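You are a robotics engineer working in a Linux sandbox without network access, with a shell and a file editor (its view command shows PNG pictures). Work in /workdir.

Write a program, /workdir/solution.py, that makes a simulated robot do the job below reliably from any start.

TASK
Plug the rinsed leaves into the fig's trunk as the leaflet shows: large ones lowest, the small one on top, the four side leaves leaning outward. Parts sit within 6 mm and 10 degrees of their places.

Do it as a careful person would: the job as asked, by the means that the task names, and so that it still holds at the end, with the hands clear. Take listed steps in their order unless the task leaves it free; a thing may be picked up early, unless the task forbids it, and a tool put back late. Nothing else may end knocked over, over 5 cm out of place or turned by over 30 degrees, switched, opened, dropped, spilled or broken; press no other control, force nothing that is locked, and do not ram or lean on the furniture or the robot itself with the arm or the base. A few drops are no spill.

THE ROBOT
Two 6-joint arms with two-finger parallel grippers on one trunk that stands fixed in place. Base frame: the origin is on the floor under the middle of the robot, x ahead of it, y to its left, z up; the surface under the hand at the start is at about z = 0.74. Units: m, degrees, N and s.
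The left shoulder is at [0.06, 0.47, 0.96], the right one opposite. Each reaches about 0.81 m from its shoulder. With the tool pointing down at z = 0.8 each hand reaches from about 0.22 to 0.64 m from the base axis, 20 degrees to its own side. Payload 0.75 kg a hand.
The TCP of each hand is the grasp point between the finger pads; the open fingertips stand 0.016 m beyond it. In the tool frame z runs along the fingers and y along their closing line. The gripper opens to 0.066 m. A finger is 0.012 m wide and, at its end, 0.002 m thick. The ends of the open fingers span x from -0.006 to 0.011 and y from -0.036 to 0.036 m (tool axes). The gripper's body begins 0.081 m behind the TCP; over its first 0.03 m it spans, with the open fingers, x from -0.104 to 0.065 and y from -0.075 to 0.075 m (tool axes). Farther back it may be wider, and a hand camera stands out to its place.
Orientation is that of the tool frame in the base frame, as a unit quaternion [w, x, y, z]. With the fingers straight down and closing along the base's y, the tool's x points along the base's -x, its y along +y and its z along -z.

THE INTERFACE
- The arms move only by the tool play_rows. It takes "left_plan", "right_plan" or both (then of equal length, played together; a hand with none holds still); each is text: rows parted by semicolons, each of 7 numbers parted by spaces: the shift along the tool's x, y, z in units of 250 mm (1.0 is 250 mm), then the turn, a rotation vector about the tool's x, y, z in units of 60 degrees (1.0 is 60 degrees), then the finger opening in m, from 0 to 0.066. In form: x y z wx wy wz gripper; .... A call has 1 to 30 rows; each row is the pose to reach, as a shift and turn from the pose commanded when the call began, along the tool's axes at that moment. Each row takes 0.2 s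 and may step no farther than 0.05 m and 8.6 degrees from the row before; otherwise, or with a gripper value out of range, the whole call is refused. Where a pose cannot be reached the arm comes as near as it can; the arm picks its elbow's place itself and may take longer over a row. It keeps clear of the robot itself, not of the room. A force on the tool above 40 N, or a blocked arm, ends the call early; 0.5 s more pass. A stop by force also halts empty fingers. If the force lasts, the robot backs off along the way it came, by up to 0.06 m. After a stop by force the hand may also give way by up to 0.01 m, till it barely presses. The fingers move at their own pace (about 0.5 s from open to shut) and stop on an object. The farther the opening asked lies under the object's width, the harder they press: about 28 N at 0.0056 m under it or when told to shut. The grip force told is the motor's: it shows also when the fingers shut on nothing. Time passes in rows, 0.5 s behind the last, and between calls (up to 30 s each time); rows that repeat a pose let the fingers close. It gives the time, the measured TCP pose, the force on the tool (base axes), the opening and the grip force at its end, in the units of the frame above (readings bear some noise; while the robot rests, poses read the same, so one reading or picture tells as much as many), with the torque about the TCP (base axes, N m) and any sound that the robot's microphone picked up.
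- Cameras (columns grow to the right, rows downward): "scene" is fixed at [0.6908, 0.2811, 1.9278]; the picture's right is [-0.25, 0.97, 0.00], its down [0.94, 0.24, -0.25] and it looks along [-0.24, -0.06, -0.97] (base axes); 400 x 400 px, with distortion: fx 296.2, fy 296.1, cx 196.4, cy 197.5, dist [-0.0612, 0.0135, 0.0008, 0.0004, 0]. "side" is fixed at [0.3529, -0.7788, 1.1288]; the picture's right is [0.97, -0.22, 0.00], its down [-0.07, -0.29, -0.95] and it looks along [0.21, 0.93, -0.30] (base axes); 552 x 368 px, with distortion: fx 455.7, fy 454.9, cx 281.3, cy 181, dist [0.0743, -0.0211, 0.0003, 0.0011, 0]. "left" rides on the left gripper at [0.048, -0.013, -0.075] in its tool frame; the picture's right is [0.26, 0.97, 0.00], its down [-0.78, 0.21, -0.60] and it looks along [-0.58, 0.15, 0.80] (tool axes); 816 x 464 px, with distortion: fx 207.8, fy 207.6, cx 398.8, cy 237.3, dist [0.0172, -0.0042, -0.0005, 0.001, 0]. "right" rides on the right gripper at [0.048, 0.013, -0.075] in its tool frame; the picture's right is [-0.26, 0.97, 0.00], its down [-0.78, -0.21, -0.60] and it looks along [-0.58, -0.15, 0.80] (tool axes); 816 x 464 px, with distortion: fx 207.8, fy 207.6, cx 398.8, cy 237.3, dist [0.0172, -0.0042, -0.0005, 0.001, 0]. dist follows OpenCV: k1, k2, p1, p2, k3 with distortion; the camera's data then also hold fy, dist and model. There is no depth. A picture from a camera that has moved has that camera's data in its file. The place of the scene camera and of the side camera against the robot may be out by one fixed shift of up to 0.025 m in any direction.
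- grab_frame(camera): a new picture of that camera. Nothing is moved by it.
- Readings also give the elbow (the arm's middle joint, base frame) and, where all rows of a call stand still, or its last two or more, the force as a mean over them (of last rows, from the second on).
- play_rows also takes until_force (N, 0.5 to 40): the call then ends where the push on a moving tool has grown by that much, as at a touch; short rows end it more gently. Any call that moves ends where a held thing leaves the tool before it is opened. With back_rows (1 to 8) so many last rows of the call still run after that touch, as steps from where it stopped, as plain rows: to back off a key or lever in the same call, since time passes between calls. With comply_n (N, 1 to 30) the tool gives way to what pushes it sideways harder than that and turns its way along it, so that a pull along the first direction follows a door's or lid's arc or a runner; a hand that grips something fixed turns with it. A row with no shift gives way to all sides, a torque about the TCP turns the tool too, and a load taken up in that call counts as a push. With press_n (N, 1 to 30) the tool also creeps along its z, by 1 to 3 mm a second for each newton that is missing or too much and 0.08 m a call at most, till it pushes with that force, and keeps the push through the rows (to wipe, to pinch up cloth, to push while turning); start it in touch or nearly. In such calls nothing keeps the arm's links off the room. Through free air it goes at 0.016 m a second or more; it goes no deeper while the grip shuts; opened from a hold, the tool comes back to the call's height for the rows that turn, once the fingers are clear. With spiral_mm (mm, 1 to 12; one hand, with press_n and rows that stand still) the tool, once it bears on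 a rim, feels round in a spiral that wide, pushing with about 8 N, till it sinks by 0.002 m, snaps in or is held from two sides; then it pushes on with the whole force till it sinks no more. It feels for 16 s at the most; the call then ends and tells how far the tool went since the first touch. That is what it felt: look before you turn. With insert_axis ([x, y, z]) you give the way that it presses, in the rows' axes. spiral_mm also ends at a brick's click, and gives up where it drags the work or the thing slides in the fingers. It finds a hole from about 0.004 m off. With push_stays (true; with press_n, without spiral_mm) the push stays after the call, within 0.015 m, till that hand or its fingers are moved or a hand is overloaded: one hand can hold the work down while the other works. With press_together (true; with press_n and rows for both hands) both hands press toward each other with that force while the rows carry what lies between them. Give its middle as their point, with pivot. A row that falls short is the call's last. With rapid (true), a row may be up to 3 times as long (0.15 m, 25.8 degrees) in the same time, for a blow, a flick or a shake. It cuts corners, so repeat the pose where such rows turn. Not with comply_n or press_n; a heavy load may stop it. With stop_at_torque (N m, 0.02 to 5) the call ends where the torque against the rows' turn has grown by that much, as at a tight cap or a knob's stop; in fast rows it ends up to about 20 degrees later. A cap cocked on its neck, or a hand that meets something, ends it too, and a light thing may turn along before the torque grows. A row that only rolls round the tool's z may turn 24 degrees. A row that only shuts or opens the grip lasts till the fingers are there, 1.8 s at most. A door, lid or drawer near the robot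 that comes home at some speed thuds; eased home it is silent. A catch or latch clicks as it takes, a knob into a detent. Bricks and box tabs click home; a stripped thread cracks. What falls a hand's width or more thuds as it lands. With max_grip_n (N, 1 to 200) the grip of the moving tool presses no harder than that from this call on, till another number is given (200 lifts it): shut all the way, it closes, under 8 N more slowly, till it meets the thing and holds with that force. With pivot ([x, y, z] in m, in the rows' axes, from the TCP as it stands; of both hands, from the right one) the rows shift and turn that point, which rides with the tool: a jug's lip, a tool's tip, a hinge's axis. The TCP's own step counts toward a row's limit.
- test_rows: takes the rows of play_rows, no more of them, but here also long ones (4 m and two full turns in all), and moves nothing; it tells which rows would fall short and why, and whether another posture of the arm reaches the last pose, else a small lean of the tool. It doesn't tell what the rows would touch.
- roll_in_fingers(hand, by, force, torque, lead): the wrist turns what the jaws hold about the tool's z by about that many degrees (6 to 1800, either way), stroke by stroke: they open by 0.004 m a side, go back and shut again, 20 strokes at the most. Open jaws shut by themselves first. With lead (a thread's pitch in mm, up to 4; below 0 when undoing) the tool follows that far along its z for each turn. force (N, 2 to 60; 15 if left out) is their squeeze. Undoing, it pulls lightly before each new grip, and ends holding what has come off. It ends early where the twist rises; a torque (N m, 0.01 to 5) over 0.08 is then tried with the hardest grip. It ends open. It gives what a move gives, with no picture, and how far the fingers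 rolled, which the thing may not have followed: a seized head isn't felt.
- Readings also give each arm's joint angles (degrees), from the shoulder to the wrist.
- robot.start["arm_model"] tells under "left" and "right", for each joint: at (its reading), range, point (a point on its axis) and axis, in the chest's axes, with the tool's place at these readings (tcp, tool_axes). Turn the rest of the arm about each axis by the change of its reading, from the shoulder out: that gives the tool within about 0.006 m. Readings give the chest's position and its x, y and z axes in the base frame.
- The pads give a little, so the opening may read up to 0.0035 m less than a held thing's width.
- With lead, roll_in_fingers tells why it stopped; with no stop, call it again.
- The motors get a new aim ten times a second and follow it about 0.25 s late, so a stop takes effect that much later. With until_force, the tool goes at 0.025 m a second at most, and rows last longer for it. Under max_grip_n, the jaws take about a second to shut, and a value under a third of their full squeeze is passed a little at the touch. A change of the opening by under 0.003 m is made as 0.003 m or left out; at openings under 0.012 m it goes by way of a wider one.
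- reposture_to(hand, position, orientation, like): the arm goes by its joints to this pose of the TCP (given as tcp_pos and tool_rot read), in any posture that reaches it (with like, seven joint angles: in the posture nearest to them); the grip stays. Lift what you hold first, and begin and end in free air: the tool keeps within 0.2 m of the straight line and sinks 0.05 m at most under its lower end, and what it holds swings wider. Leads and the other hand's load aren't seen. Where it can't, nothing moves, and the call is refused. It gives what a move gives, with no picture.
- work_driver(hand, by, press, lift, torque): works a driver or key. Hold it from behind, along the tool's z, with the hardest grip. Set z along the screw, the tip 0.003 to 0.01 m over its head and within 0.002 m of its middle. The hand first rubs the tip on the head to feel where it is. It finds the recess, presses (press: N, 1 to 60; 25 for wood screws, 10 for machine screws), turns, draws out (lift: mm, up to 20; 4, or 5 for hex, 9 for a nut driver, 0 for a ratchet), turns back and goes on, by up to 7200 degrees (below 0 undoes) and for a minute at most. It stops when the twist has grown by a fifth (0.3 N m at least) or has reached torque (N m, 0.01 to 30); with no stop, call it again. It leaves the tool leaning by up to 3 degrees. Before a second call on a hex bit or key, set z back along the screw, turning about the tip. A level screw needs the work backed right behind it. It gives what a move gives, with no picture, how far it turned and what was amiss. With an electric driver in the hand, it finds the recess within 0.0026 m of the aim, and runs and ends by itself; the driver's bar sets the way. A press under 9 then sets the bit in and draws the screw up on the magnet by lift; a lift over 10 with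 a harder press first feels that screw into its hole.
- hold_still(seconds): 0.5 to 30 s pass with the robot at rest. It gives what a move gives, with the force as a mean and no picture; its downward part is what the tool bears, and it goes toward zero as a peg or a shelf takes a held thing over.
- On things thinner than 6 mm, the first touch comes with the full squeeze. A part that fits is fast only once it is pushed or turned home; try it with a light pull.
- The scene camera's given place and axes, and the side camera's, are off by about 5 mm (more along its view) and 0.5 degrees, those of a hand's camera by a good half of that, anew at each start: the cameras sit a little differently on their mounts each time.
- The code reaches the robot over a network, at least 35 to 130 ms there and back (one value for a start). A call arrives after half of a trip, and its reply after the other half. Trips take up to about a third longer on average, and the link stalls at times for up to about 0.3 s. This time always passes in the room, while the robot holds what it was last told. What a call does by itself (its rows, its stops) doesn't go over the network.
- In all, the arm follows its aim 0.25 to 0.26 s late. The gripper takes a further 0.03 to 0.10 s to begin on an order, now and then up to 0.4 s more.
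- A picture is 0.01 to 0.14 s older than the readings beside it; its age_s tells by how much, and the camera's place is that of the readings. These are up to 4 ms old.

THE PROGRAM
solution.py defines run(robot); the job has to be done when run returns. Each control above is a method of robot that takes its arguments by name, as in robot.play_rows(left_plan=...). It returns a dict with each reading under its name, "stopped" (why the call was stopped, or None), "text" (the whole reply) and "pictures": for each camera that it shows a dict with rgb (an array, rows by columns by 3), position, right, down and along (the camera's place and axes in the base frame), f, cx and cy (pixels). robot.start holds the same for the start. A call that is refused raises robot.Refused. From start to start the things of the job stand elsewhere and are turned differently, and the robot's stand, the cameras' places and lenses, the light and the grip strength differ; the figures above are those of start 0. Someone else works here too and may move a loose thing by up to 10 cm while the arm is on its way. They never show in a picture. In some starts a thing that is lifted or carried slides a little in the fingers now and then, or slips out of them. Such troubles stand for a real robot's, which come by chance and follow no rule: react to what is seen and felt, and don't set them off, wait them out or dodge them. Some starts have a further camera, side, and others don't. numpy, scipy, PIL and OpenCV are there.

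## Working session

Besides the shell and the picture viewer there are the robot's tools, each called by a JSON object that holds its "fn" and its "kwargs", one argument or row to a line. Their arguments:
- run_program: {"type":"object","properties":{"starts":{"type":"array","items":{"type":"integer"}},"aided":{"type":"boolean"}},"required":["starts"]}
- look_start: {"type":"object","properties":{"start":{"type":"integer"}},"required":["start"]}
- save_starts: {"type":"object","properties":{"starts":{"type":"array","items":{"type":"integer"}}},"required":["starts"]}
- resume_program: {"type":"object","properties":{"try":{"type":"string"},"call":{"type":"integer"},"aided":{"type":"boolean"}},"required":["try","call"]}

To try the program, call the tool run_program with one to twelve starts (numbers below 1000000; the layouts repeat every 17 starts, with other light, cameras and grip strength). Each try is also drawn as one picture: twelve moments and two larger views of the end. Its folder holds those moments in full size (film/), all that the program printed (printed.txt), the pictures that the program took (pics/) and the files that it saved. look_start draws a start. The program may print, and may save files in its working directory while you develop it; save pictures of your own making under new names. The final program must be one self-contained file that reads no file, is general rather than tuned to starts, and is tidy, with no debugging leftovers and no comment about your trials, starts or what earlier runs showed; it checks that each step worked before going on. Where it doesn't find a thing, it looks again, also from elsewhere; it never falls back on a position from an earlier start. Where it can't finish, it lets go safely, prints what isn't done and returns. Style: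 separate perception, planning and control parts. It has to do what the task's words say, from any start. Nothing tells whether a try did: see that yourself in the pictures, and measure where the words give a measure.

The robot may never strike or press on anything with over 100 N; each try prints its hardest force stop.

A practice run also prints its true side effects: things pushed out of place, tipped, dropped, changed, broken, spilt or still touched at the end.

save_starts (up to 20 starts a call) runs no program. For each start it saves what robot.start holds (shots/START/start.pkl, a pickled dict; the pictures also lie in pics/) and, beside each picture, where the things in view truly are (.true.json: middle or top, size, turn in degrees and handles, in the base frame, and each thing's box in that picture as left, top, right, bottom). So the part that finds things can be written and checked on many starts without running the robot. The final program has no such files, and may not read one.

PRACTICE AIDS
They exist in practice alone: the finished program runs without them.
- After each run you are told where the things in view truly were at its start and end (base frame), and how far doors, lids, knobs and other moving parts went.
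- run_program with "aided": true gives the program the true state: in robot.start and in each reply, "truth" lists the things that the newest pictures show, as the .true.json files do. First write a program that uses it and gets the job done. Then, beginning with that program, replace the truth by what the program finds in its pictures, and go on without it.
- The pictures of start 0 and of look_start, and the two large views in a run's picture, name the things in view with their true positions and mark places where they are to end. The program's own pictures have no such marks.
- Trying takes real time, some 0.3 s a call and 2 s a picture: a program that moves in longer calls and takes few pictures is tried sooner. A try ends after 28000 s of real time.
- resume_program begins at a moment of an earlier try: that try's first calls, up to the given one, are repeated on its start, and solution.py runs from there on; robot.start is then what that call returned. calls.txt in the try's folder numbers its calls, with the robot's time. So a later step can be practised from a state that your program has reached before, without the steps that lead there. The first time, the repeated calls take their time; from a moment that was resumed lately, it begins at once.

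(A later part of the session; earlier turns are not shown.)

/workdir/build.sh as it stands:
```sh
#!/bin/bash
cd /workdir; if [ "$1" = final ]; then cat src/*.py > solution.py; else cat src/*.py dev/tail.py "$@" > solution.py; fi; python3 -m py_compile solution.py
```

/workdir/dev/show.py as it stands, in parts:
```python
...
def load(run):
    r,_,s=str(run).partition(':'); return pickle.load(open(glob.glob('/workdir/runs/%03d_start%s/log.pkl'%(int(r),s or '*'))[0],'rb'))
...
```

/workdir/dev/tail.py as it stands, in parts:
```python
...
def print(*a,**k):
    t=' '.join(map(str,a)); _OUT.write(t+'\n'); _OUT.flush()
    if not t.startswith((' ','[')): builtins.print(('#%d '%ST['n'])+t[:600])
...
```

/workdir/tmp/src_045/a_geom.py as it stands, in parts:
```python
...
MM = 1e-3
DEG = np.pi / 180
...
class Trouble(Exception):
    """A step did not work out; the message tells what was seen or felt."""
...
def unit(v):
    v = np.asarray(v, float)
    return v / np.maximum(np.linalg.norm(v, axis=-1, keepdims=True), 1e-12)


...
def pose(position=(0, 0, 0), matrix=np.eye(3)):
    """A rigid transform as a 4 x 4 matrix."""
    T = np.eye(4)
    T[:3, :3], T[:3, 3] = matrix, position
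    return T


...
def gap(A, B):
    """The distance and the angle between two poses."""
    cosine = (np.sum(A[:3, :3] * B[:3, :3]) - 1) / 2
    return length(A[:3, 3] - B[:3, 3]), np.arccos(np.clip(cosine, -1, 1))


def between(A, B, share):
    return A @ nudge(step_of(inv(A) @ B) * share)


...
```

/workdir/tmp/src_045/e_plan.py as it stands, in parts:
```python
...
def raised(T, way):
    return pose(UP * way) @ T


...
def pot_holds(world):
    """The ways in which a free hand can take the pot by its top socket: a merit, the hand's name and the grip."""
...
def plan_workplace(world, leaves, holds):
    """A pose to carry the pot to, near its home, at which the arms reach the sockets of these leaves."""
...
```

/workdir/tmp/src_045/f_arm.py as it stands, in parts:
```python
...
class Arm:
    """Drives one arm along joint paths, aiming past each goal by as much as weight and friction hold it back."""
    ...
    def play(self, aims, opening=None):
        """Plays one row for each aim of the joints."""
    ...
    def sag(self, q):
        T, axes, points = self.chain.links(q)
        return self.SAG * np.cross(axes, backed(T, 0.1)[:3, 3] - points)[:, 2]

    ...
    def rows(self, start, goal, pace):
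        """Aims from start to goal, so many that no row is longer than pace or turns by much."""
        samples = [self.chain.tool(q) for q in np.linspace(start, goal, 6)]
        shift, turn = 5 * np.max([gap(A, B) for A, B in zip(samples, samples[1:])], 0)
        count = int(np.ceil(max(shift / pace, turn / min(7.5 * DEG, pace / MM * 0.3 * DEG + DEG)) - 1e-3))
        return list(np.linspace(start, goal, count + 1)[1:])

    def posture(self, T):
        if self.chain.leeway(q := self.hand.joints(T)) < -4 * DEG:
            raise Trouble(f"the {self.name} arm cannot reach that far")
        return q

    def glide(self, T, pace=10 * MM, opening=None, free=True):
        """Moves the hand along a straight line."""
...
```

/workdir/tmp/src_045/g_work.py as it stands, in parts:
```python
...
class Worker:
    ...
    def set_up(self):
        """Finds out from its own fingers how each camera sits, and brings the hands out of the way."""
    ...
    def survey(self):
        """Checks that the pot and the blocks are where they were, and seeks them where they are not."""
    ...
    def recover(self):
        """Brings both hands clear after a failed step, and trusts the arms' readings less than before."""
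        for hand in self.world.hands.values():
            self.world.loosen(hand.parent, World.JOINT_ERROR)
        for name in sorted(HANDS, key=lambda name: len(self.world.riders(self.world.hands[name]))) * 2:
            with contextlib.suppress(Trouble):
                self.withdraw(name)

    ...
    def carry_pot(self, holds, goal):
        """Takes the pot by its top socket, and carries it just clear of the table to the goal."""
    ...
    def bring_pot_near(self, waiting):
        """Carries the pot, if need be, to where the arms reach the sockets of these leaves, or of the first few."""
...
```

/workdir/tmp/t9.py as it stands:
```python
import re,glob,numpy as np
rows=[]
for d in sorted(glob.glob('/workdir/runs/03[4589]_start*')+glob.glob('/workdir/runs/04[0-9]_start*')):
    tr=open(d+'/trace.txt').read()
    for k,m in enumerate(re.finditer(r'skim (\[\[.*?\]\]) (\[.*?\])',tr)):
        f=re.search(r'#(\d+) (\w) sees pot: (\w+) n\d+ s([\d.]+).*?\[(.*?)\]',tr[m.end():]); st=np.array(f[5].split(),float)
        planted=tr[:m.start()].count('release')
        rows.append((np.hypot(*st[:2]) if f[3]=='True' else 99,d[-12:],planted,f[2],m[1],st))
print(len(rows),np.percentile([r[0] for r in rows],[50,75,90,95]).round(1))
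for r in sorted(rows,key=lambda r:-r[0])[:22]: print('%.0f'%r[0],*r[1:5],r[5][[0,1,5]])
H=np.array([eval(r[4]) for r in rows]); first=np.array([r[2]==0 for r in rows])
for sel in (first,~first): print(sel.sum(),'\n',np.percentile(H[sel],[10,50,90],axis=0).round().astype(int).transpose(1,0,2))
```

```bash
cd /workdir && python tmp/t9.py; cat dev/tr7.py; cat dev/ed.py; sed -n 1,177p src/b_models.py
```

```text
188 [ 5.1  6.9  9.4 10.9]
99 040_start122 5 l [[0, 1, 9, 9, 10, 11, 12, 12, 12, 12, 11], [14, 15, 9, 1, 0, -1, -2, -2, -2, -2, -20]] [ -8.6 -13.1   3. ]
99 042_start139 0 l [[0, 3, 5, 6, 7, 6, 4, 2, 1, -1, 0], [12, 12, 9, 4, 1, 2, 4, 6, 7, 10, -11]] [-10.   -8.   -5.1]
99 046_start173 0 l [[0, 2, 2, 3, 4, 6, 7, 7, 5, 4, 4], [12, 13, 13, 12, 10, 5, 2, 2, 3, 5, -12]] [22.2  2.5  6. ]
62 042_start122 0 l [[0, 2, 2, 3, 4, 5, 6, 8, 8, 8, 8], [13, 14, 14, 12, 10, 6, 3, 2, 1, 1, -16]] [62.1 -6.9 -6. ]
37 044_start142 5 r [[0, 1, 1, 2, 13, 15, 16, 16, 17, 17, 17], [13, 16, 17, 18, 7, -5, -6, -7, -7, -8, -25]] [-37.1  -2.3   0.3]
16 039_start116 5 l [[0, 1, 2, 1, 8, 9, 10, 10, 10, 10, 10], [15, 17, 17, 18, 12, 2, 1, 1, 1, 1, -17]] [-16.3   0.3   0.7]
13 038_start103 5 r [[0, 0, 0, 1, 1, 1, 1, 9, 6, 19, 19], [13, 16, 19, 21, 23, 24, 26, 18, 10, -9, -27]] [12.6  2.2  2.4]
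11 045_start154 0 r [[0, 0, 0, -1, -1, -1, -2, -2, -2, -3, -2], [14, 17, 20, 24, 29, 33, 38, 40, 40, 41, 8]] [10.6  3.1  0. ]
11 044_start147 0 l [[0, 0, 0, 0, -1, -1, 0, 1, 1, 2, 1], [12, 15, 18, 22, 26, 30, 33, 36, 36, 35, -12]] [10.9  1.   0.4]
11 045_start153 0 r [[1, 0, 0, 0, 0, -1, -1, -1, -2, -2, -2], [13, 16, 19, 22, 25, 29, 33, 38, 39, 39, -9]] [10.8  1.6 -0.2]
11 /040_start96 0 l [[0, 0, 0, 0, 0, 0, 0, 0, 1, 1, 1], [12, 15, 19, 22, 25, 28, 31, 34, 36, 36, -12]] [-10.6  -1.8   0.5]
11 038_start103 0 r [[0, 0, -1, -2, -2, -3, -3, -4, -5, -5, -5], [13, 16, 20, 25, 31, 38, 41, 41, 42, 43, 10]] [-10.7  -0.9  -0.1]
11 042_start137 0 r [[0, 0, -1, -1, -1, -2, -2, -2, -2, -3, -3], [14, 17, 20, 25, 29, 35, 40, 41, 41, 41, 8]] [9.7 4.1 1.3]
11 /035_start98 0 r [[0, -1, -1, -2, -3, -3, -4, -4, -5, -5, -5], [13, 16, 21, 27, 33, 40, 41, 41, 42, 42, 9]] [-10.5   0.6  -0. ]
11 039_start113 0 l [[0, 0, 0, 0, 0, 0, 1, 0, 1, 2, 1], [12, 15, 18, 21, 24, 27, 29, 32, 33, 34, -12]] [-10.1  -2.9   0.3]
10 039_start119 0 r [[0, 0, 0, 0, 0, 1, 1, 0, 0, 0, 0], [13, 16, 19, 22, 24, 26, 28, 31, 34, 38, -10]] [-10.3  -0.6  -0.5]
10 042_start134 0 r [[0, 0, 0, 0, 0, 0, -1, -1, -1, -1, -1], [13, 17, 20, 24, 27, 30, 34, 38, 39, 39, -8]] [-2.  -9.9 -0.7]
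10 042_start136 0 r [[0, 0, 0, 0, 0, -1, -1, -1, -2, -2, -2], [13, 17, 20, 23, 26, 30, 35, 39, 39, 39, -8]] [ 9.5  0.7 -0.4]
9 /035_start96 0 l [[0, 1, 0, 0, 1, 1, 1, 2, 2, 3, 2], [12, 15, 17, 20, 22, 23, 25, 25, 25, 25, -13]] [-9.1 -2.3  0.1]
9 039_start121 0 l [[0, 0, 0, 1, 1, 2, 2, 2, 2, 3, 3], [12, 15, 18, 20, 22, 23, 23, 23, 23, 22, -13]] [-0.9 -9.3 -0.6]
9 038_start102 0 r [[0, 0, -1, -1, -1, -1, -1, -2, -2, -3, -3], [13, 16, 19, 23, 27, 32, 37, 39, 40, 40, 7]] [-9.3  0.1  0.1]
9 040_start113 0 l [[0, 0, 0, 0, 0, 0, 0, 1, 1, 2, 2], [13, 16, 19, 22, 26, 29, 32, 35, 36, 36, -12]] [-8.4 -3.3  0.1]
127 
 [[[  0   0  -1  -1  -1  -1  -1  -1  -1  -1  -3]
  [  0   0   0   0   1   1   1   1   2   2   1]
  [  0   1   1   2   2   2   2   3   4   4   2]]

 [[ 12  15  16  17  15  11  11  10  10  10 -13]
  [ 13  16  18  20  23  25  26  27  27  26 -11]
  [ 14  17  20  24  28  33  37  39  39  39  -5]]]
61 
 [[[  0   0   0   1   1   1   1   1   1   1   0]
  [  0   1   1   1   2   2   2   2   2   2   1]
  [  0   1   5   7   9   9   9   9   5  10   2]]

 [[ 13  15  13   9   9   9   8   8   8   8 -12]
  [ 14  16  17  18  12  10  10  10  10  10  -9]
  [ 14  17  19  21  23  24  25  25  21  14  -7]]]

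_ph=Worker.push_home; _done=set()
def _short(s,leaf,seat):
    if leaf in _done: return _ph(s,leaf,seat)
    _done.add(leaf); arm=s.arms[leaf.hand]; goal=s.world.pot.pose@seat@inv(leaf.local)
    arm.glide(raised(goal,6*MM),3*MM,free=False); print('STAGED short',leaf.name)
Worker.push_home=_short
_rl=Worker.release; _done2=set()
def _rel(s,leaf,seat,cameras):
    _rl(s,leaf,seat,cameras); print('STAGED after release',leaf.name,np.round(step_of(inv(seat)@leaf.local)*U6,1))
Worker.release=_rel
_rs=Worker.reseat
def _res(s,leaf):
    print('STAGED reseat',leaf.name); _rs(s,leaf)
Worker.reseat=_res
_is=World.is_seated; _forced=set()
def _seated(w,leaf): return _is(w,leaf) and leaf in _forced
World.is_seated=_seated
_tk=Worker.take
def _take(s,name,body,G,*a):
    if body.parent is s.world.pot: _forced.add(body)
    return _tk(s,name,body,G,*a)
Worker.take=_take
import os; os.chdir('/workdir')
def sub(p,a,b):
    s=open(p).read(); assert a in s,(p,a); open(p,'w').write(s.replace(a,b))
def cut(p,a,b,new):
    s=open(p).read(); i=s.index(a); j=s.index(b,i) if b else len(s); open(p,'w').write(s[:i]+new+s[j:])
A,B,C,D,E,F,G=['src/'+n for n in sorted(os.listdir('src')) if n.endswith('.py')][:7]


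# ==================================================================== models of the things

UNSEEN, SHOOT, BLADE, BLACK, CLAY, WOOD, BARK = range(7)  # the looks of a part; UNSEEN ones are not tracked


@dataclasses.dataclass
class Shape:
    """A union of convex parts."""

    planes: np.ndarray  # the faces of all parts, part by part
    counts: np.ndarray  # the number of faces of each part
    tones: np.ndarray  # the look of each part
    edges: np.ndarray  # samples along the edges: the point, the stretch it stands for, the normals of both faces
    owners: np.ndarray  # the part of each sample
    cloud: np.ndarray  # points spread over the surface

    @staticmethod
    def convex(points, tone, grain):
        hull = ConvexHull(points)
        edges = []
        for face, neighbours in enumerate(hull.neighbors):
            for corner, other in enumerate(neighbours):
                normals = hull.equations[[face, other], :3]
                if face < other and normals[0] @ normals[1] < 0.9999:
                    a, b = points[np.delete(hull.simplices[face], corner)]
                    count = int(length(b - a) / (grain / 2)) + 1
                    edges += [[a + (b - a) * (k + 0.5) / count, (b - a) / count, *normals] for k in range(count)]
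        edges = np.array(edges)
        shares = RANDOM.dirichlet(np.ones(3), int(8 * hull.area / grain ** 2) + 8)
        cloud = np.vstack([edges[:, 0], *(shares @ points[simplex] for simplex in hull.simplices)])
        cloud = cloud[np.unique(np.round(cloud / grain), axis=0, return_index=True)[1]]
        bounds = np.r_[np.c_[np.eye(3), -points.max(0)], np.c_[-np.eye(3), points.min(0)]]
        planes = np.unique(np.r_[hull.equations, bounds].round(6) + 0.0, axis=0)
        return Shape(planes, np.array([len(planes)]), np.array([tone]), edges, np.zeros(len(edges), int), cloud)

    @staticmethod
    def union(shapes):
        firsts = np.cumsum([0] + [len(s.counts) for s in shapes])
        shapes = [dataclasses.replace(s, owners=s.owners + first) for s, first in zip(shapes, firsts)]
        return Shape(*(np.concatenate([getattr(s, f.name) for s in shapes]) for f in dataclasses.fields(Shape)))

    def moved(self, T):
        edges = (self.edges.reshape(-1, 3) @ T[:3, :3].T).reshape(-1, 4, 3)
        edges[:, 0] += T[:3, 3]
        return dataclasses.replace(self, planes=self.planes @ inv(T), edges=edges, cloud=apply(T, self.cloud))

    def firsts(self):
        return np.cumsum(self.counts) - self.counts

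    def bounds(self):
        return self.cloud.min(0), self.cloud.max(0)

    def distance(self, points, most=40 * MM):
        """How near the nearest of the points comes; rather too little than too much."""
        points = points[np.all((points > self.bounds[0] - most) & (points < self.bounds[1] + most), 1)]
        heights = points @ self.planes[:, :3].T + self.planes[:, 3]
        return np.maximum.reduceat(heights, self.firsts, 1).min(initial=most)

    def hits(self, eye, points):
        """For the ray from the eye through each point and for each part: how far out it enters, or infinity."""
        slopes = unit(points - eye) @ self.planes[:, :3].T + 1e-12
        spans = -(self.planes[:, :3] @ eye + self.planes[:, 3]) / slopes
        enter = np.maximum.reduceat(np.where(slopes < 0, spans, -np.inf), self.firsts, 1)
        leave = np.minimum.reduceat(np.where(slopes > 0, spans, np.inf), self.firsts, 1)
        return np.where((enter < leave) & (enter > 0), enter, np.inf)


def box(centre, half, tone=UNSEEN, grain=8):
    """A cuboid, from millimetres."""
    return Shape.convex(corners(centre, half) * MM, tone, grain * MM)


def solid(points, tone=UNSEEN, grain=3):
    """The hull of several sets of points, from millimetres."""
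    return Shape.convex(np.vstack(points) * MM, tone, grain * MM)


PEG, STEM = 18 * MM, 27 * MM  # their lengths below and above a leaf's origin; a leaf leans along its x
BLADES = {"large": (1.5, 135, 37, 54, 40.5),  # start of the midrib, its length, first slant, bend; half width
          "medium": (1.0, 103.5, 25, 45, 32),
          "small": (0.3, 76, 8, 30, 24)}


def midrib_of(size, along):
    """Points at these shares of the way along a blade's midrib, in millimetres, and the blade's normals there."""
    start, span, slant, bend, _ = BLADES[size]
    angle = (slant + bend * np.r_[0, along]) * DEG
    normal = np.c_[-np.cos(angle), 0 * angle, np.sin(angle)]
    return [start, 0, STEM / MM] + (normal[1:] - normal[0]) * span / (bend * DEG), normal[1:]


@functools.cache
def leaf_shape(size):
    along = np.array([0, 0.04, 0.1, 0.2, 0.3, 0.4, 0.5, 0.6, 0.7, 0.8, 0.88, 0.95, 1])
    width = np.array([0.05, 0.25, 0.43, 0.64, 0.705, 0.77, 0.93, 1, 0.955, 0.82, 0.635, 0.39, 0.04]) * BLADES[size][-1]
    midrib, normal = midrib_of(size, along)
    parts = [box([0, 0, -9], [2.75, 2.75, 9], SHOOT, 3), solid([ring(4.22, 0), ring(4.17, 15), ring(3.05, 27)], SHOOT)]
    for side in (LEFT, -LEFT):
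        margin = midrib + width[:, None] * (side + 0.2 * normal)
        for k in range(len(along) - 1):
            quad = np.r_[midrib[k:k + 2], margin[k:k + 2]]
            parts.append(solid([quad + 0.4 * normal[k], quad - 0.4 * normal[k]], BLADE, 6))
    return Shape.union(parts)


LYING = {"large": [(0.57, 0, -0.82), (-0.53, 0.57, 0.63)],  # up, in a fallen leaf's frame: on its back, and arched
         "medium": [(0.78, 0, -0.63), (-0.69, 0.57, 0.45)],
         "small": [(0.97, 0, -0.24), (-0.84, 0.5, 0.21)]}


def lying_poses(size, count, tilt=0.0):
    """Random poses in which a leaf comes to rest about the origin of a table; tilted, it leans on something."""
    ups, poses = unit(sorted({(x, side * y, z) for x, y, z in LYING[size] for side in (1, -1)})), []
    for up in unit(ups[np.arange(count) % len(ups)] + RANDOM.normal(size=(count, 3)) * tilt):
        ahead = unit(np.cross(LEFT, up))
        axes = rot(UP * RANDOM.uniform(-np.pi, np.pi)) @ [ahead, np.cross(up, ahead), up]
        points = leaf_shape(size).cloud @ axes.T
        poses.append(pose(-np.r_[points[:, :2].mean(0), points[:, 2].min()], axes))
    return poses


SEATS = {"large": [upright([0, side * 28 * MM, 118 * MM], side * 90 * DEG) for side in (1, -1)],
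         "medium": [upright([side * 28 * MM, 0, 146 * MM], (1 - side) * 90 * DEG) for side in (1, -1)],
         "small": [upright([0, 0, 178 * MM], turn * DEG) for turn in (0, 180)]}
POT_RADIUS = 52 * MM


@functools.cache
def pot_shape():
    parts = [solid([ring(44, 0, 36), ring(POT_RADIUS / MM, 80, 36)], CLAY, 8),
             solid([ring(7.9, 78), ring(6, 155)], BARK)]
    for seat in SEATS["large"] + SEATS["medium"] + SEATS["small"][:1]:
        parts.append(box([0, 0, -11.5], [5.95, 5.95, 11.5], SHOOT, 3).moved(seat))
    for seat in SEATS["large"] + SEATS["medium"]:
        branch = solid([corners([0, 0, -25], [4, 4, 2]), corners([-6, 0, -30], 4), corners([-22, 0, -37], 4)])
        parts.append(branch.moved(seat))
    return Shape.union(parts)


BLOCK_TOP = 22 * MM
BLOCKS = {"long block": (125, {"large": -105, "small": 0, "medium": 105}),  # half length; the leaves' holes
          "short block": (72.5, {"large": 52.5, "medium": -52.5})}


def block_shape(half_length):
    return box([0, 0, 11], [28, half_length, 11], WOOD)


PAD = np.array([3.7, 0, 8]) * MM  # the point of the tool's frame at which the pads take a stem
FINGERTIP = np.array([4.3, 0, 16]) * MM


@functools.cache
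def hand_parts():
    """The finger on the side of +y, with its pad at y = 0, the other finger, and the gripper's body."""
    stations = np.array([(16, 9.2, -0.6, 0, 1.8), (-30, 18.2, -17.9, 4.7, 22.4), (-37, 19.6, -20.4, 5.4, 24.9),
                         (-44, 27, -23, 6.1, 25.7), (-52, 28, -25.7, 6.9, 26.7), (-57, 24, -24, 7.3, 27.3),
                         (-70, 20, -22, 7, 28)])
    sections = np.array([[(x, y, s[0]) for x in s[1:3] for y in s[3:]] for s in stations])
    fingers = [Shape.union([solid(sections[k:k + 2] * [1, side, 1], BLACK if k < 4 else UNSEEN, 4 if k < 1 else 7)
                            for k in range(len(sections) - 1)]) for side in (1, -1)]
    housing = [(x, y, z) for x, z in ((-38, -103), (-38, -131), (-97, -95), (-107, -116), (-68, -135))
               for y in (-24, 24)]
    body = [box([0, 0, -84], [20, 75, 14], grain=12), box([46, 0, -84], [20, 27, 15], grain=12),
            box([-5, 0, -110], [34, 21, 24], grain=12), solid([housing], grain=12),
            solid([ring(34, -130, 8), ring(34, -225, 8)], grain=14)]
    return *fingers, Shape.union(body)


@functools.lru_cache(32)
def hand_shape(opening):
    one, other, body = hand_parts()
    return Shape.union([one.moved(pose(LEFT * opening / 2)), other.moved(pose(-LEFT * opening / 2)), body])
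```

```bash
cd /workdir && ls shots | head -30 | tr '\n' ' '; python - <<'E'
import json,glob
f=sorted(glob.glob('/workdir/shots/*/pics/*scene*.true.json'))[0]
d=json.load(open(f)); print(f)
for t in (d if isinstance(d,list) else d.get('things',d)): print(str(t)[:420])
E
ls dev; cat runs/046_start173/printed.txt | tail -30 | cut -c1-300; grep -n -B12 -A12 skim runs/046_start173/trace.txt | head -60 | cut -c1-200
```

```text
0 1 10 11 12 13 14 15 16 2 3 4 5 6 7 8 9 /workdir/shots/0/pics/000_scene.true.json
{'name': 'potted fig trunk', 'centre': [0.593, -0.051, 0.829], 'size': [0.104, 0.104, 0.178], 'yaw': -85.0, 'tilt': 0, 'foot_top_z': [0.74, 0.918], 'box': [103, 213, 133, 241]}
{'name': 'medium fig leaf', 'centre': [0.523, 0.287, 0.8], 'size': [0.08, 0.064, 0.114], 'yaw': 10.0, 'tilt': 2, 'foot_top_z': [0.741, 0.858], 'box': [201, 223, 219, 242]}
{'name': 'small fig leaf', 'centre': [0.518, 0.18, 0.801], 'size': [0.033, 0.048, 0.114], 'yaw': 10.0, 'tilt': 2, 'foot_top_z': [0.743, 0.858], 'box': [175, 220, 189, 226]}
{'name': 'large fig leaf', 'centre': [0.579, 0.084, 0.795], 'size': [0.122, 0.081, 0.108], 'yaw': 10.0, 'tilt': 2, 'foot_top_z': [0.739, 0.852], 'box': [139, 218, 163, 248]}
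{'name': 'large fig leaf', 'centre': [0.521, -0.213, 0.795], 'size': [0.122, 0.081, 0.108], 'yaw': 1.0, 'tilt': 2, 'foot_top_z': [0.739, 0.852], 'box': [69, 186, 93, 213]}
{'name': 'medium fig leaf', 'centre': [0.501, -0.318, 0.8], 'size': [0.08, 0.064, 0.114], 'yaw': 1.0, 'tilt': 2, 'foot_top_z': [0.741, 0.858], 'box': [47, 180, 70, 195]}
{'name': 'drying block', 'centre': [0.463, -0.266, 0.751], 'size': [0.145, 0.056, 0.022], 'yaw': -89.0, 'tilt': 0, 'foot_top_z': [0.74, 0.762], 'box': [64, 176, 101, 198]}
blk7.pkl
body.py
cam.py
clear0.py
clear1.py
ed.py
fing.py
fing2.pkl
fit0.py
fitblk.py
fitfing.py
fitfing2.py
fitleaf.py
fitleaf2.py
full.py
kin.py
leaf_lm.pkl
leaf_lms.pkl
lg.sh
lib0.py
lib1.py
mont.py
off.py
pb.py
pb2.py
pb3.py
rb.py
rb2.py
replay.py
show.py
st1.py
st2.py
t_arm.py
t_stair.py
tail.py
tr1.py
tr2.py
tr3.py
tr4.py
tr5.py
tr6.py
tr7.py
vis0.py
#11 Trying again: the pot is not where it was expected.
#283 undone [] back True [14.  1.] END calls 637 pics 283 t 909.4 real 1181 cpu 132
20- [c11 t16 r38 cpu16] travel left
21-   #6 l sees pot: True n323 s0.85 m1 [-3.1 11.3  1.9  2.5 -0.8  1. ]
22-    glide l [0.2 0.9 0.9 0.1] F [-6.  7.  2.]
23-   #7 l sees pot: True n306 s0.97 m1 [-0.1 -0.   0.2 -0.2  0.2  0.2]
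24-    glide l [-0.6 -0.2  1.3  0.1] F [-5.  6.  1.]
25-   #8 l sees pot: True n292 s0.86 m0 [-0.7 -0.4 -0.2 -0.   0.2 -0.2]
26-    glide l [0.1 0.  1.8 0.5] F [-7.  6.  3.]
27-   #9 l sees pot: True n269 s0.86 m0 [-0.4 -0.4  0.  -0.1  0.2 -0.1]
28-    settle [ 0.8 -0.1  1.6  0.7] x1 [0.2 0.5 0.6 0.5]
29-   #10 l sees pot: True n279 s0.89 m0 [ 0.2  0.1  0.   0.   0.  -0. ]
30-    grip l 0 -> 0.0118
31-    glide l [4.7 1.3 6.4 1.5] F [-2.  4.  6.]
32:    skim [[0, 2, 2, 3, 4, 6, 7, 7, 5, 4, 4], [12, 13, 13, 12, 10, 5, 2, 2, 3, 5, -12]] [18.2 10.1  4.4  3.7]
33- [c33 t59 r71 cpu17] let_go left
34-    grip l 0.026000000000000002 -> 0.0259
35-    glide l [-0.1 -0.3 -2.3  0.2] F [ 4. -5. -5.]
36-    glide l [ 0.1 -0.4 -0.4  0.1] F [ 4. -5. -4.]
37-   #11 l sees pot: False n335 s0.27 m8 [22.2  2.5 10.  -0.5 -1.2  6. ]
38-Trying again: the pot is not where it was expected.
39-[c37 t65 r76 cpu17] recover 
40- [c37 t65 r76 cpu17] withdraw left
41- [c37 t65 r76 cpu17] rest left
42- [c39 t71 r78 cpu17] withdraw right
43- [c39 t71 r78 cpu17] rest right
44- [c40 t72 r79 cpu17] withdraw left
--
60- [c43 t73 r95 cpu22] travel right
61-   #13 r sees pot: True n285 s0.92 m1 [-0.  -3.2 -1.7  0.  -2.6  1.5]
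62-    glide r [0.2 0.2 0.5 0.4] F [-4. -4.  2.]
63-   #14 r sees pot: True n281 s0.94 m0 [-0.3 -0.5  0.2 -0.1  0.  -0.2]
64-    glide r [ 1.1 -1.1  1.   0.4] F [-4. -4.  3.]
65-   #15 r sees pot: True n266 s0.97 m0 [-0.1 -0.1  0.2  0.  -0.  -0.1]
66-    glide r [0.9 0.6 1.4 0.3] F [-4. -4.  2.]
67-   #16 r sees pot: True n264 s0.97 m0 [-0.  -0.1 -0.  -0.   0.  -0. ]
68-    settle [-0.1  0.5  1.6  0.3] x1 [0.9 0.4 0.2 0.2]
69-   #17 r sees pot: True n270 s0.98 m0 [-0.2 -0.  -0.   0.  -0.   0. ]
70-    grip r 0 -> 0.0118
71-    glide r [ 0.1 -0.1  2.9  0.2] F [-3. -4.  4.]
72:    skim [[0, 0, 1, 4, 6, 1, 1, 2, 3, 2, 1], [13, 16, 18, 16, 11, 10, 11, 12, 11, 10, -12]] [-3.6 -2.6  0.9  1.4]
73- [c65 t103 r122 cpu23] let_go right
74-    grip r 0.026000000000000002 -> 0.0259
75-    glide r [-0.1  0.3 -2.   0.2] F [ 5.  8. -5.]
76-    glide r [-0.2 -0.3 -2.   0.3] F [ 4.  7. -4.]
77-   #18 r sees pot: True n302 s0.89 m0 [-0.5  4.3 -0.1  0.3  0.4  0.4]
78-[c69 t110 r127 cpu24] draw large leaf of the long block
79- [c69 t110 r127 cpu24] take left large leaf of the long block long block
80- [c69 t110 r127 cpu24] travel left
81-   #19 l sees long block: True n476 s0.89 m0 [ 2.2  1.5  1.9  0.4 -0.4 -0.2]
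82-    glide l [-0.8  1.1 -2.6  0.5] F [-2.  2.  2.]
83-    settle [-0.8  1.1 -2.6  0.5] x1 [-0.4 -0.6 -0.4  0.4]
84-   #20 l sees long block: True n493 s0.87 m0 [-0.2 -0.2  0.  -0.   0.  -0.1]
--
965-    glide l [0.8 0.5 1.1 0.4] F [-6.  3.  3.]
966-   #277 l sees pot: True n234 s0.68 m0 [-0.2 -0.2 -0.1  0.1  0.1 -0. ]
967-    glide l [ 0.2 -0.4  2.3  0.4] F [-5.  4.  3.]
968-    settle [ 0.2 -0.4  2.3  0.4] x2 [ 0.1 -0.2  1.3  0.3]
969-   #278 l sees pot: True n212 s0.73 m0 [ 0.2 -0.1  0.  -0.1 -0.  -0. ]
970-    settle [ 0.6 -1.1  1.4  0.2] x1 [-0.3 -0.2  1.1  0.2]
971-   #279 l sees pot: True n215 s0.72 m0 [-0.1 -0.2  0.1 -0.1  0.  -0. ]
972-    settle [ 0.5 -1.1  1.2  0.2] x1 [ 0.2 -0.1  0.4  0.2]
```

```bash
cd /workdir && cat src/d_world.py
```

```text
# ==================================================================== perception: where everything is

def spread(shift, turn):
    """Six standard deviations, from millimetres and degrees."""
    return np.r_[np.broadcast_to(shift, 3) * MM, np.broadcast_to(turn, 3) * DEG]


def on_table(T):
    return upright([*T[:2, 3], TABLE], heading(T))


def slipped(T, swing, roll=0, slide=0):
    """The pose T of a held leaf after it has swung about the pads, and rolled and slid along its stem (degrees, mm)."""
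    return pose(PAD, rot(LEFT * swing * DEG)) @ pose(-PAD) @ T @ upright(-UP * slide * MM, roll * DEG)


class Body:
    """A thing or a frame, with its estimated pose on its parent; without a parent it is in the base frame."""

    def __init__(self, name, shape=None):
        self.name, self.shape = name, shape
        self.parent, self.local, self.slot = None, np.eye(4), None

    @property
    def pose(self):
        return self.parent.pose @ self.local if self.parent else self.local

    def lineage(self):
        return [self] + (self.parent.lineage() if self.parent else [])

    def basis(self):
        return np.eye(6)

    def shift(self, step):
        self.local = self.local @ nudge(step)


class Linkage(Body):
    """The end of an arm; what is unknown about it are the errors of its joints' readings."""

    def __init__(self, name):
        super().__init__(name + " arm")
        self.chain, self.readings, self.errors = Chain(name), None, np.zeros(6)

    def basis(self):
        return self.chain.jacobian(self.readings + self.errors)

    def shift(self, step):
        self.errors = self.errors + step
        self.local = self.chain.tool(self.readings + self.errors)


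class Hand(Body):
    """A gripper on its linkage. Postures are in terms of the joints' readings, poses are true ones."""

    def joints(self, T):
        q = self.parent.chain.joints(T @ inv(self.local))
        return None if q is None else q - self.parent.errors

    def links(self, q):
        """The hand's pose, the elbow and the wrist in a posture."""
        T, _, points = self.parent.chain.links(q + self.parent.errors)
        return T @ self.local, points[2], points[3]

    def ease(self, poses):
        """1 if the arm passes through these poses with ease; under 0 if it cannot."""
        ease, last = 1, None
        for q in map(self.joints, poses):
            ease = min(ease, self.parent.chain.leeway(q) / (8 * DEG))
            if ease <= 0 or last is not None and np.abs(q - last).max() > 60 * DEG:
                return -1
            last = q
        return ease


class World:
    """The poses of all things, hands and cameras, kept in one Kalman filter and corrected by pictures."""

    FLOOR = np.diag(spread(0.12, 0.1) ** 2)
    JOINT_ERROR = np.array([0.6, 0.8, 0.8, 1.5, 1.5, 2.5]) * DEG

    def __init__(self):
        self.bodies, self.covariance = [], np.zeros((0, 0))
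        self.cameras = {name: self.add(Body(name + " camera")) for name in ("scene", *HANDS)}
        self.hands = {name: self.add(Hand(name + " hand")) for name in HANDS}
        for name, hand in self.hands.items():
            linkage = self.add(Linkage(name))
            self.loosen(linkage, self.JOINT_ERROR)
            self.place(hand, linkage, np.eye(4), spread(2, 1.5))
        self.pot = self.add(Body("pot", pot_shape()))
        self.blocks, self.leaves = [], []
        for name, (half_length, holes) in BLOCKS.items():
            self.blocks.append(self.add(Body(name, block_shape(half_length))))
            for size, hole in holes.items():
                leaf = self.add(Body(f"{size} leaf of the {name}", leaf_shape(size)))
                leaf.size, leaf.parent = size, self.blocks[-1]
                leaf.local = pose([0, hole * MM, BLOCK_TOP], rot(LEFT * 2 * DEG))
                self.leaves.append(leaf)
        self.leaves.sort(key=lambda leaf: list(SEATS).index(leaf.size))
        self.lost = {self.pot, *self.blocks}
        self.limit = np.inf  # how far ahead the hands may go; the leaflet stands beyond
        self.mark = None  # the pot's first pose, in the frame of the scene camera

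    def add(self, body):
        body.slot = slice(len(self.covariance), len(self.covariance) + 6)
        self.bodies.append(body)
        self.covariance = np.pad(self.covariance, (0, 6))
        return body

    def loosen(self, body, deviations, frame=np.eye(4)):
        """Makes a body's estimate less certain; the deviations apply in a frame that is given in the body's own."""
        self.covariance[body.slot, body.slot] += adjoint(frame) @ np.diag(deviations ** 2) @ adjoint(frame).T

    def place(self, body, parent, local, deviations, frame=np.eye(4)):
        """Gives a body a fresh estimate on a parent."""
        body.parent, body.local = parent, local
        self.covariance[body.slot] = self.covariance[:, body.slot] = 0
        self.loosen(body, deviations, frame)

    def note_arm(self, name, readings, opening):
        """Follows an arm's readings; its errors drift as its posture changes."""
        hand = self.hands[name]
        linkage = hand.parent
        if linkage.readings is not None:
            way = np.sqrt(min(length(readings - linkage.readings) / (90 * DEG), 1))
            self.loosen(linkage, self.JOINT_ERROR * 0.5 * way)
            self.loosen(hand, spread(2, 0.8) * way)
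        linkage.readings, hand.shape = readings, hand_shape(round(opening, 4))
        linkage.shift(0)

    def riders(self, body):
        return [leaf for leaf in self.leaves if leaf.parent is body]

    def holder(self, leaf):
        return next((name for name, hand in self.hands.items() if leaf.parent is hand), None)

    def held(self):
        return next(filter(self.holder, self.leaves), None)

    def mark_home(self):
        self.mark = inv(self.cameras["scene"].pose) @ self.pot.pose if self.mark is None else self.mark

    def home(self):
        """Where the pot stood before it was carried off."""
        return on_table(self.pot.pose if self.mark is None else self.cameras["scene"].pose @ self.mark)

    def seat_of(self, leaf):
        return min(SEATS[leaf.size], key=lambda seat: gap(seat, inv(self.pot.pose) @ leaf.pose)[1])

    def is_seated(self, leaf):
        shift, turn = gap(self.seat_of(leaf), leaf.local)
        return leaf.parent is self.pot and shift < 3.5 * MM and turn < 8 * DEG

    def lose(self, leaf):
        self.place(leaf, None, leaf.pose, spread(50, 30))
        self.lost.add(leaf)

    def things(self, without=()):
        return [b for b in self.bodies if b.shape and b not in without and not self.lost.intersection(b.lineage())]

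    def scenery(self, frame, bodies):
        return Shape.union([body.shape.moved(inv(frame) @ body.pose) for body in bodies])

    def ensemble(self, name, body):
        """A body with the leaves that a camera takes as part of it. From near, the pot's leaves wobble too much."""
        return [body] + (self.riders(body) if body in self.blocks or name == "scene" else [])

    def relation(self, body, frame):
        """How the body's pose in a frame depends on the filter's state, and its covariance."""
        slopes = np.zeros((6, len(self.covariance)))
        for sign, links in ((1, body.lineage()), (-1, frame.lineage())):
            for link in links:
                slopes[:, link.slot] += sign * adjoint(inv(body.pose) @ link.pose) @ link.basis()
        return slopes, slopes @ self.covariance @ slopes.T + self.FLOOR

    def match(self, name, picture, body):
        """The step that lays a body's outline on the picture, its covariance, support and length; None if hidden."""
        camera, parts = self.cameras[name], self.ensemble(name, body)
        shape, screens = self.scenery(body.pose, parts), self.scenery(camera.pose, self.things(parts))
        T, prior = inv(camera.pose) @ body.pose, self.relation(body, camera)[1]
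        if (outline := Outline(picture, T, shape, screens, most=150)).count < 15:
            return None
        step = outline.search(T, prior)
        if (outline := Outline(picture, T @ nudge(step), shape, screens)).count < 15:
            return None
        return *outline.refine(T, prior, step), outline.count

    def doubts(self, body, afar):
        """What may have befallen a body unseen: its new pose and deviations, and the gain in fit needed as proof."""
        T, own = body.local, np.eye(4)
        if self.holder(body):
            yield T, [], 0.03
            for swing in (0, 28, -28):
                slid = slipped(T, swing)
                play = [(spread([4, 0.4, 4], [1.5, 12, 1.5]), inv(slid) @ pose(PAD)), (spread(0, [0, 0, 4]), own)]
                yield slid, play, 0.15 if swing else 0.1
        elif body.parent is self.pot:
            yield T, [(spread([0.5, 0.5, 5], 4), own)], 0.12
        elif body.parent:
            yield T, [], 0.12
        elif body in self.leaves:
            yield T, [(spread(4, 10), own)], 0.12
        else:
            for shift, turn, lead in [(6, 4, 0.06), (25, 8, 0.06)] if afar else [(6, 4, 0.12)]:
                yield T, [(spread([shift, shift, 0.3], [0.3, 0.3, turn]), own)], lead

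    def fit(self, name, picture, body, least=0.4, afar=False):
        """Corrects the estimates by the body's outline. Returns whether it was there; None if it is hidden.

        A camera that comes from afar also reckons with the body having been moved in the meantime.
        """
        if not (match := self.match(name, picture, body)):
            return None
        expected, leeway = body.pose, 18 * MM + np.sqrt(np.trace(self.covariance[body.slot, body.slot][:2, :2]))
        before = best = self.covariance, body.local
        for local, play, lead in list(self.doubts(body, afar)):
            if (bar := max(match[2] + lead, 0.6)) < 0.95:
                self.covariance, body.local = before[0].copy(), local
                for deviations, frame in play:
                    self.loosen(body, deviations, frame)
                if name in HANDS:
                    self.loosen(self.hands[name], spread(2, 1))
                if (wider := self.match(name, picture, body)) and wider[2] > bar:
                    match, best = wider, (self.covariance, body.local)
        self.covariance, body.local = best
        step, posterior, support, _ = match
        slopes, prior = self.relation(body, self.cameras[name])
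        if support < least or step @ np.linalg.solve(prior, step) > 40:
            self.covariance, body.local = before
            return False
        gain = self.covariance @ slopes.T @ np.linalg.inv(prior)
        self.covariance = self.covariance - gain @ (prior - posterior) @ gain.T
        self.covariance = (self.covariance + self.covariance.T) / 2
        for other in self.bodies:
            other.shift(gain[other.slot] @ step)
        return bool(not afar or body.parent or gap(expected, body.pose)[0] < leeway)

    def seek_in_hand(self, name, picture, leaf):
        """Searches for a held leaf that has slid far in the fingers. Returns whether it was found."""
        def suppose(T):
            self.place(leaf, leaf.parent, T, spread([4, 1, 4], [4, 12, 4]), inv(T) @ pose(PAD))
            self.loosen(leaf, spread(0, [0, 0, 12]))
            *_, support, count = self.match(name, picture, leaf) or (0, 0)
            return support * count / (count + 20)

        before = self.covariance.copy(), leaf.local
        ways = itertools.product(range(-84, 85, 28), range(-50, 51, 25), (-10, 0, 10, 20))
        guesses = [slipped(leaf.local, *way) for way in ways]
        suppose(max(guesses, key=suppose))
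        if not (found := self.fit(name, picture, leaf, 0.75)):
            self.covariance, leaf.local = before
        return bool(found)

    def stand(self, body, T, shift, turn):
        """Gives a body a fresh estimate at rest on the table; the deviations are in millimetres and degrees."""
        if body in self.leaves:
            middle = pose(apply(T, body.shape.cloud.mean(0)))
            self.place(body, None, T, spread([shift, shift, 7], turn), inv(T) @ middle)
        else:
            self.place(body, None, on_table(T), spread([shift, shift, 0.5], [0.3, 0.3, turn]))

    def greenery(self, name, picture):
        """The points over the table at which a picture shows green that no known thing explains, and their clusters."""
        view = self.cameras[name].pose
        points = np.mgrid[0.1:self.limit - 0.02:5 * MM, -0.55:0.55:5 * MM, 0:1][..., 0].T + UP * (TABLE + 15 * MM)
        seen = apply(inv(view), points)
        pixels = picture.pixels(seen)
        green = np.all((pixels > 0) & (pixels < picture.size), -1) & (seen[..., 2] > 50 * MM)
        green[green] = picture.foliage(picture.colours(pixels)[green])
        green[green] = np.isinf(self.scenery(view, self.things()).hits(np.zeros(3), seen[green]).min(1))
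        density = cv2.GaussianBlur(green + RANDOM.uniform(0, 0.01, green.shape), (0, 0), 3)
        peaks = (density == cv2.dilate(density, np.ones((15, 15)))) & (density > 0.15)
        return points[green], list(points[peaks][np.argsort(-density[peaks])])

    def guesses(self, name, picture, body, centre, reach):
        """The few poses on the table about a centre that best lay a body's outline on a picture."""
        view, shape = inv(self.cameras[name].pose), self.scenery(body.pose, self.ensemble(name, body))
        centre, leaf = np.r_[centre[:2], TABLE], body in self.leaves
        pitch = max(2 * length(apply(view, centre)) / picture.focal[0], 4 * MM * leaf)
        grid = np.mgrid[-reach[0]:reach[0]:pitch, -reach[1]:reach[1]:pitch, 0:1].reshape(3, -1).T
        widest = 90 if body is self.pot else 180  # the pot looks the same after half a turn
        turned = [upright([0, 0, 0], heading(body.pose) + yaw * DEG) for yaw in range(-widest, widest, 10)]
        rests = lying_poses(body.size, 600, 12 * DEG) if leaf else turned
        scored, kept = [], []
        for T in (pose(centre) @ rest for rest in rests):
            if (outline := Outline(picture, view @ T, shape, most=60)).count >= 15:
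                seen = apply(view @ T, outline.points) + (grid @ view[:3, :3].T)[:, None]
                scores = outline.scores(seen, outline.project(view @ T)[1], 2.5) - 0.1 * length(grid)
                scored += [(scores[k], pose(grid[k]) @ T) for k in np.argsort(-scores)[:12]]
        for _, T in sorted(scored, key=lambda entry: -entry[0]):
            if len(kept) < (14 if leaf else 8) and not any(np.less(gap(T, t), (25 * MM, 25 * DEG)).all() for t in kept):
                kept.append(T)
        return kept

    def seek(self, name, picture, body, centres, reach, hints=()):
        """Searches the table about these centres for a body that is turned any way. Returns whether it was found."""
        def merit(T):
            self.stand(body, T, 12, 10)
            step, _, support, _ = self.match(name, picture, body) or (np.zeros(6), None, 0, 0)
            shape = body.shape.moved(T @ nudge(step))
            near = green[length(green - shape.cloud.mean(0)) < 75 * MM]
            return support + 0.5 * np.isfinite(shape.hits(eye, near).min(1)).sum() / (len(near) + 10), T @ nudge(step)

        self.lost.add(body)
        last, eye, fallen = body.pose, self.cameras[name].pose[:3, 3], body in self.leaves
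        green = self.greenery(name, picture)[0] if fallen else np.zeros((0, 3))
        guesses = [T for centre in centres for T in self.guesses(name, picture, body, centre, reach)]
        if checked := [merit(T) for T in [*hints, *guesses]]:
            self.stand(body, max(checked, key=lambda entry: entry[0])[1], 25, 10)
            if self.fit(name, picture, body, 0.68 if fallen else 0.52):
                self.lost.discard(body)
                return True
        self.place(body, None, last, spread(50, 30))
        return False
```

```bash
cd /workdir && cat > dev/tr8.py <<'E'

def _truth(arm):
    rep=arm.robot.grab_frame(camera='scene')
    for t in rep.get('truth') or []:
        if 'trunk' in t['name']: return t['tilt'],round((t['foot_top_z'][0]-.74)*1e3)
    return -1,-1
def _skim(s,goal):
    start,pull,rec=s.hand.pose,14*MM,[]
    for share in np.r_[0,0,0,np.linspace(0,1,10)]:
        q=s.posture(raised(between(start,goal,share),pull))
        s.play(s.rows(s.aim,q+s.leads.mean(0)+s.sag(q),8*MM))
        rec.append((pull*1e3,(s.hand.pose[2,3]-start[2,3])*1e3,*_truth(s)))
        if not s.holds(): print('SLIP',np.round(rec).astype(int).T.tolist()); raise Trouble('slipped')
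        pull=np.clip(pull+(start[2,3]+8*MM-s.hand.pose[2,3]),10*MM,50*MM)
    s.glide(raised(s.hand.pose,start[2,3]-s.hand.pose[2,3]-2*MM),4*MM,free=False)
    rec.append((0,(s.hand.pose[2,3]-start[2,3])*1e3,*_truth(s)))
    R=np.round(rec).astype(int).T.tolist()
    print('SK',s.name[0],'pitch %.0f way %.0f along %.2f'%(-np.arcsin(start[2,2])/DEG,gap(start,goal)[0]*1e3,unit((goal-start)[:3,3])@unit(start[:3,2]*[1,1,0])),'pull',*R[0],'| h',*R[1],'| tilt',*R[2],'| foot',*R[3])
Arm.skim=_skim
def trial(w):
    w.set_up(); world=w.world
    for k in range(2):
        try:
            w.survey(); w.bring_pot_near(world.leaves); w.survey()
            if world.mark is None: return
            if k==1: return
            holds=pot_holds(world); merit,goal=plan_workplace(world,[],holds)
            if merit>0: w.carry_pot(holds,goal)
        except Trouble as e: print('T',e); w.recover()
E
./build.sh dev/tr8.py
```

```text
(no output)
```

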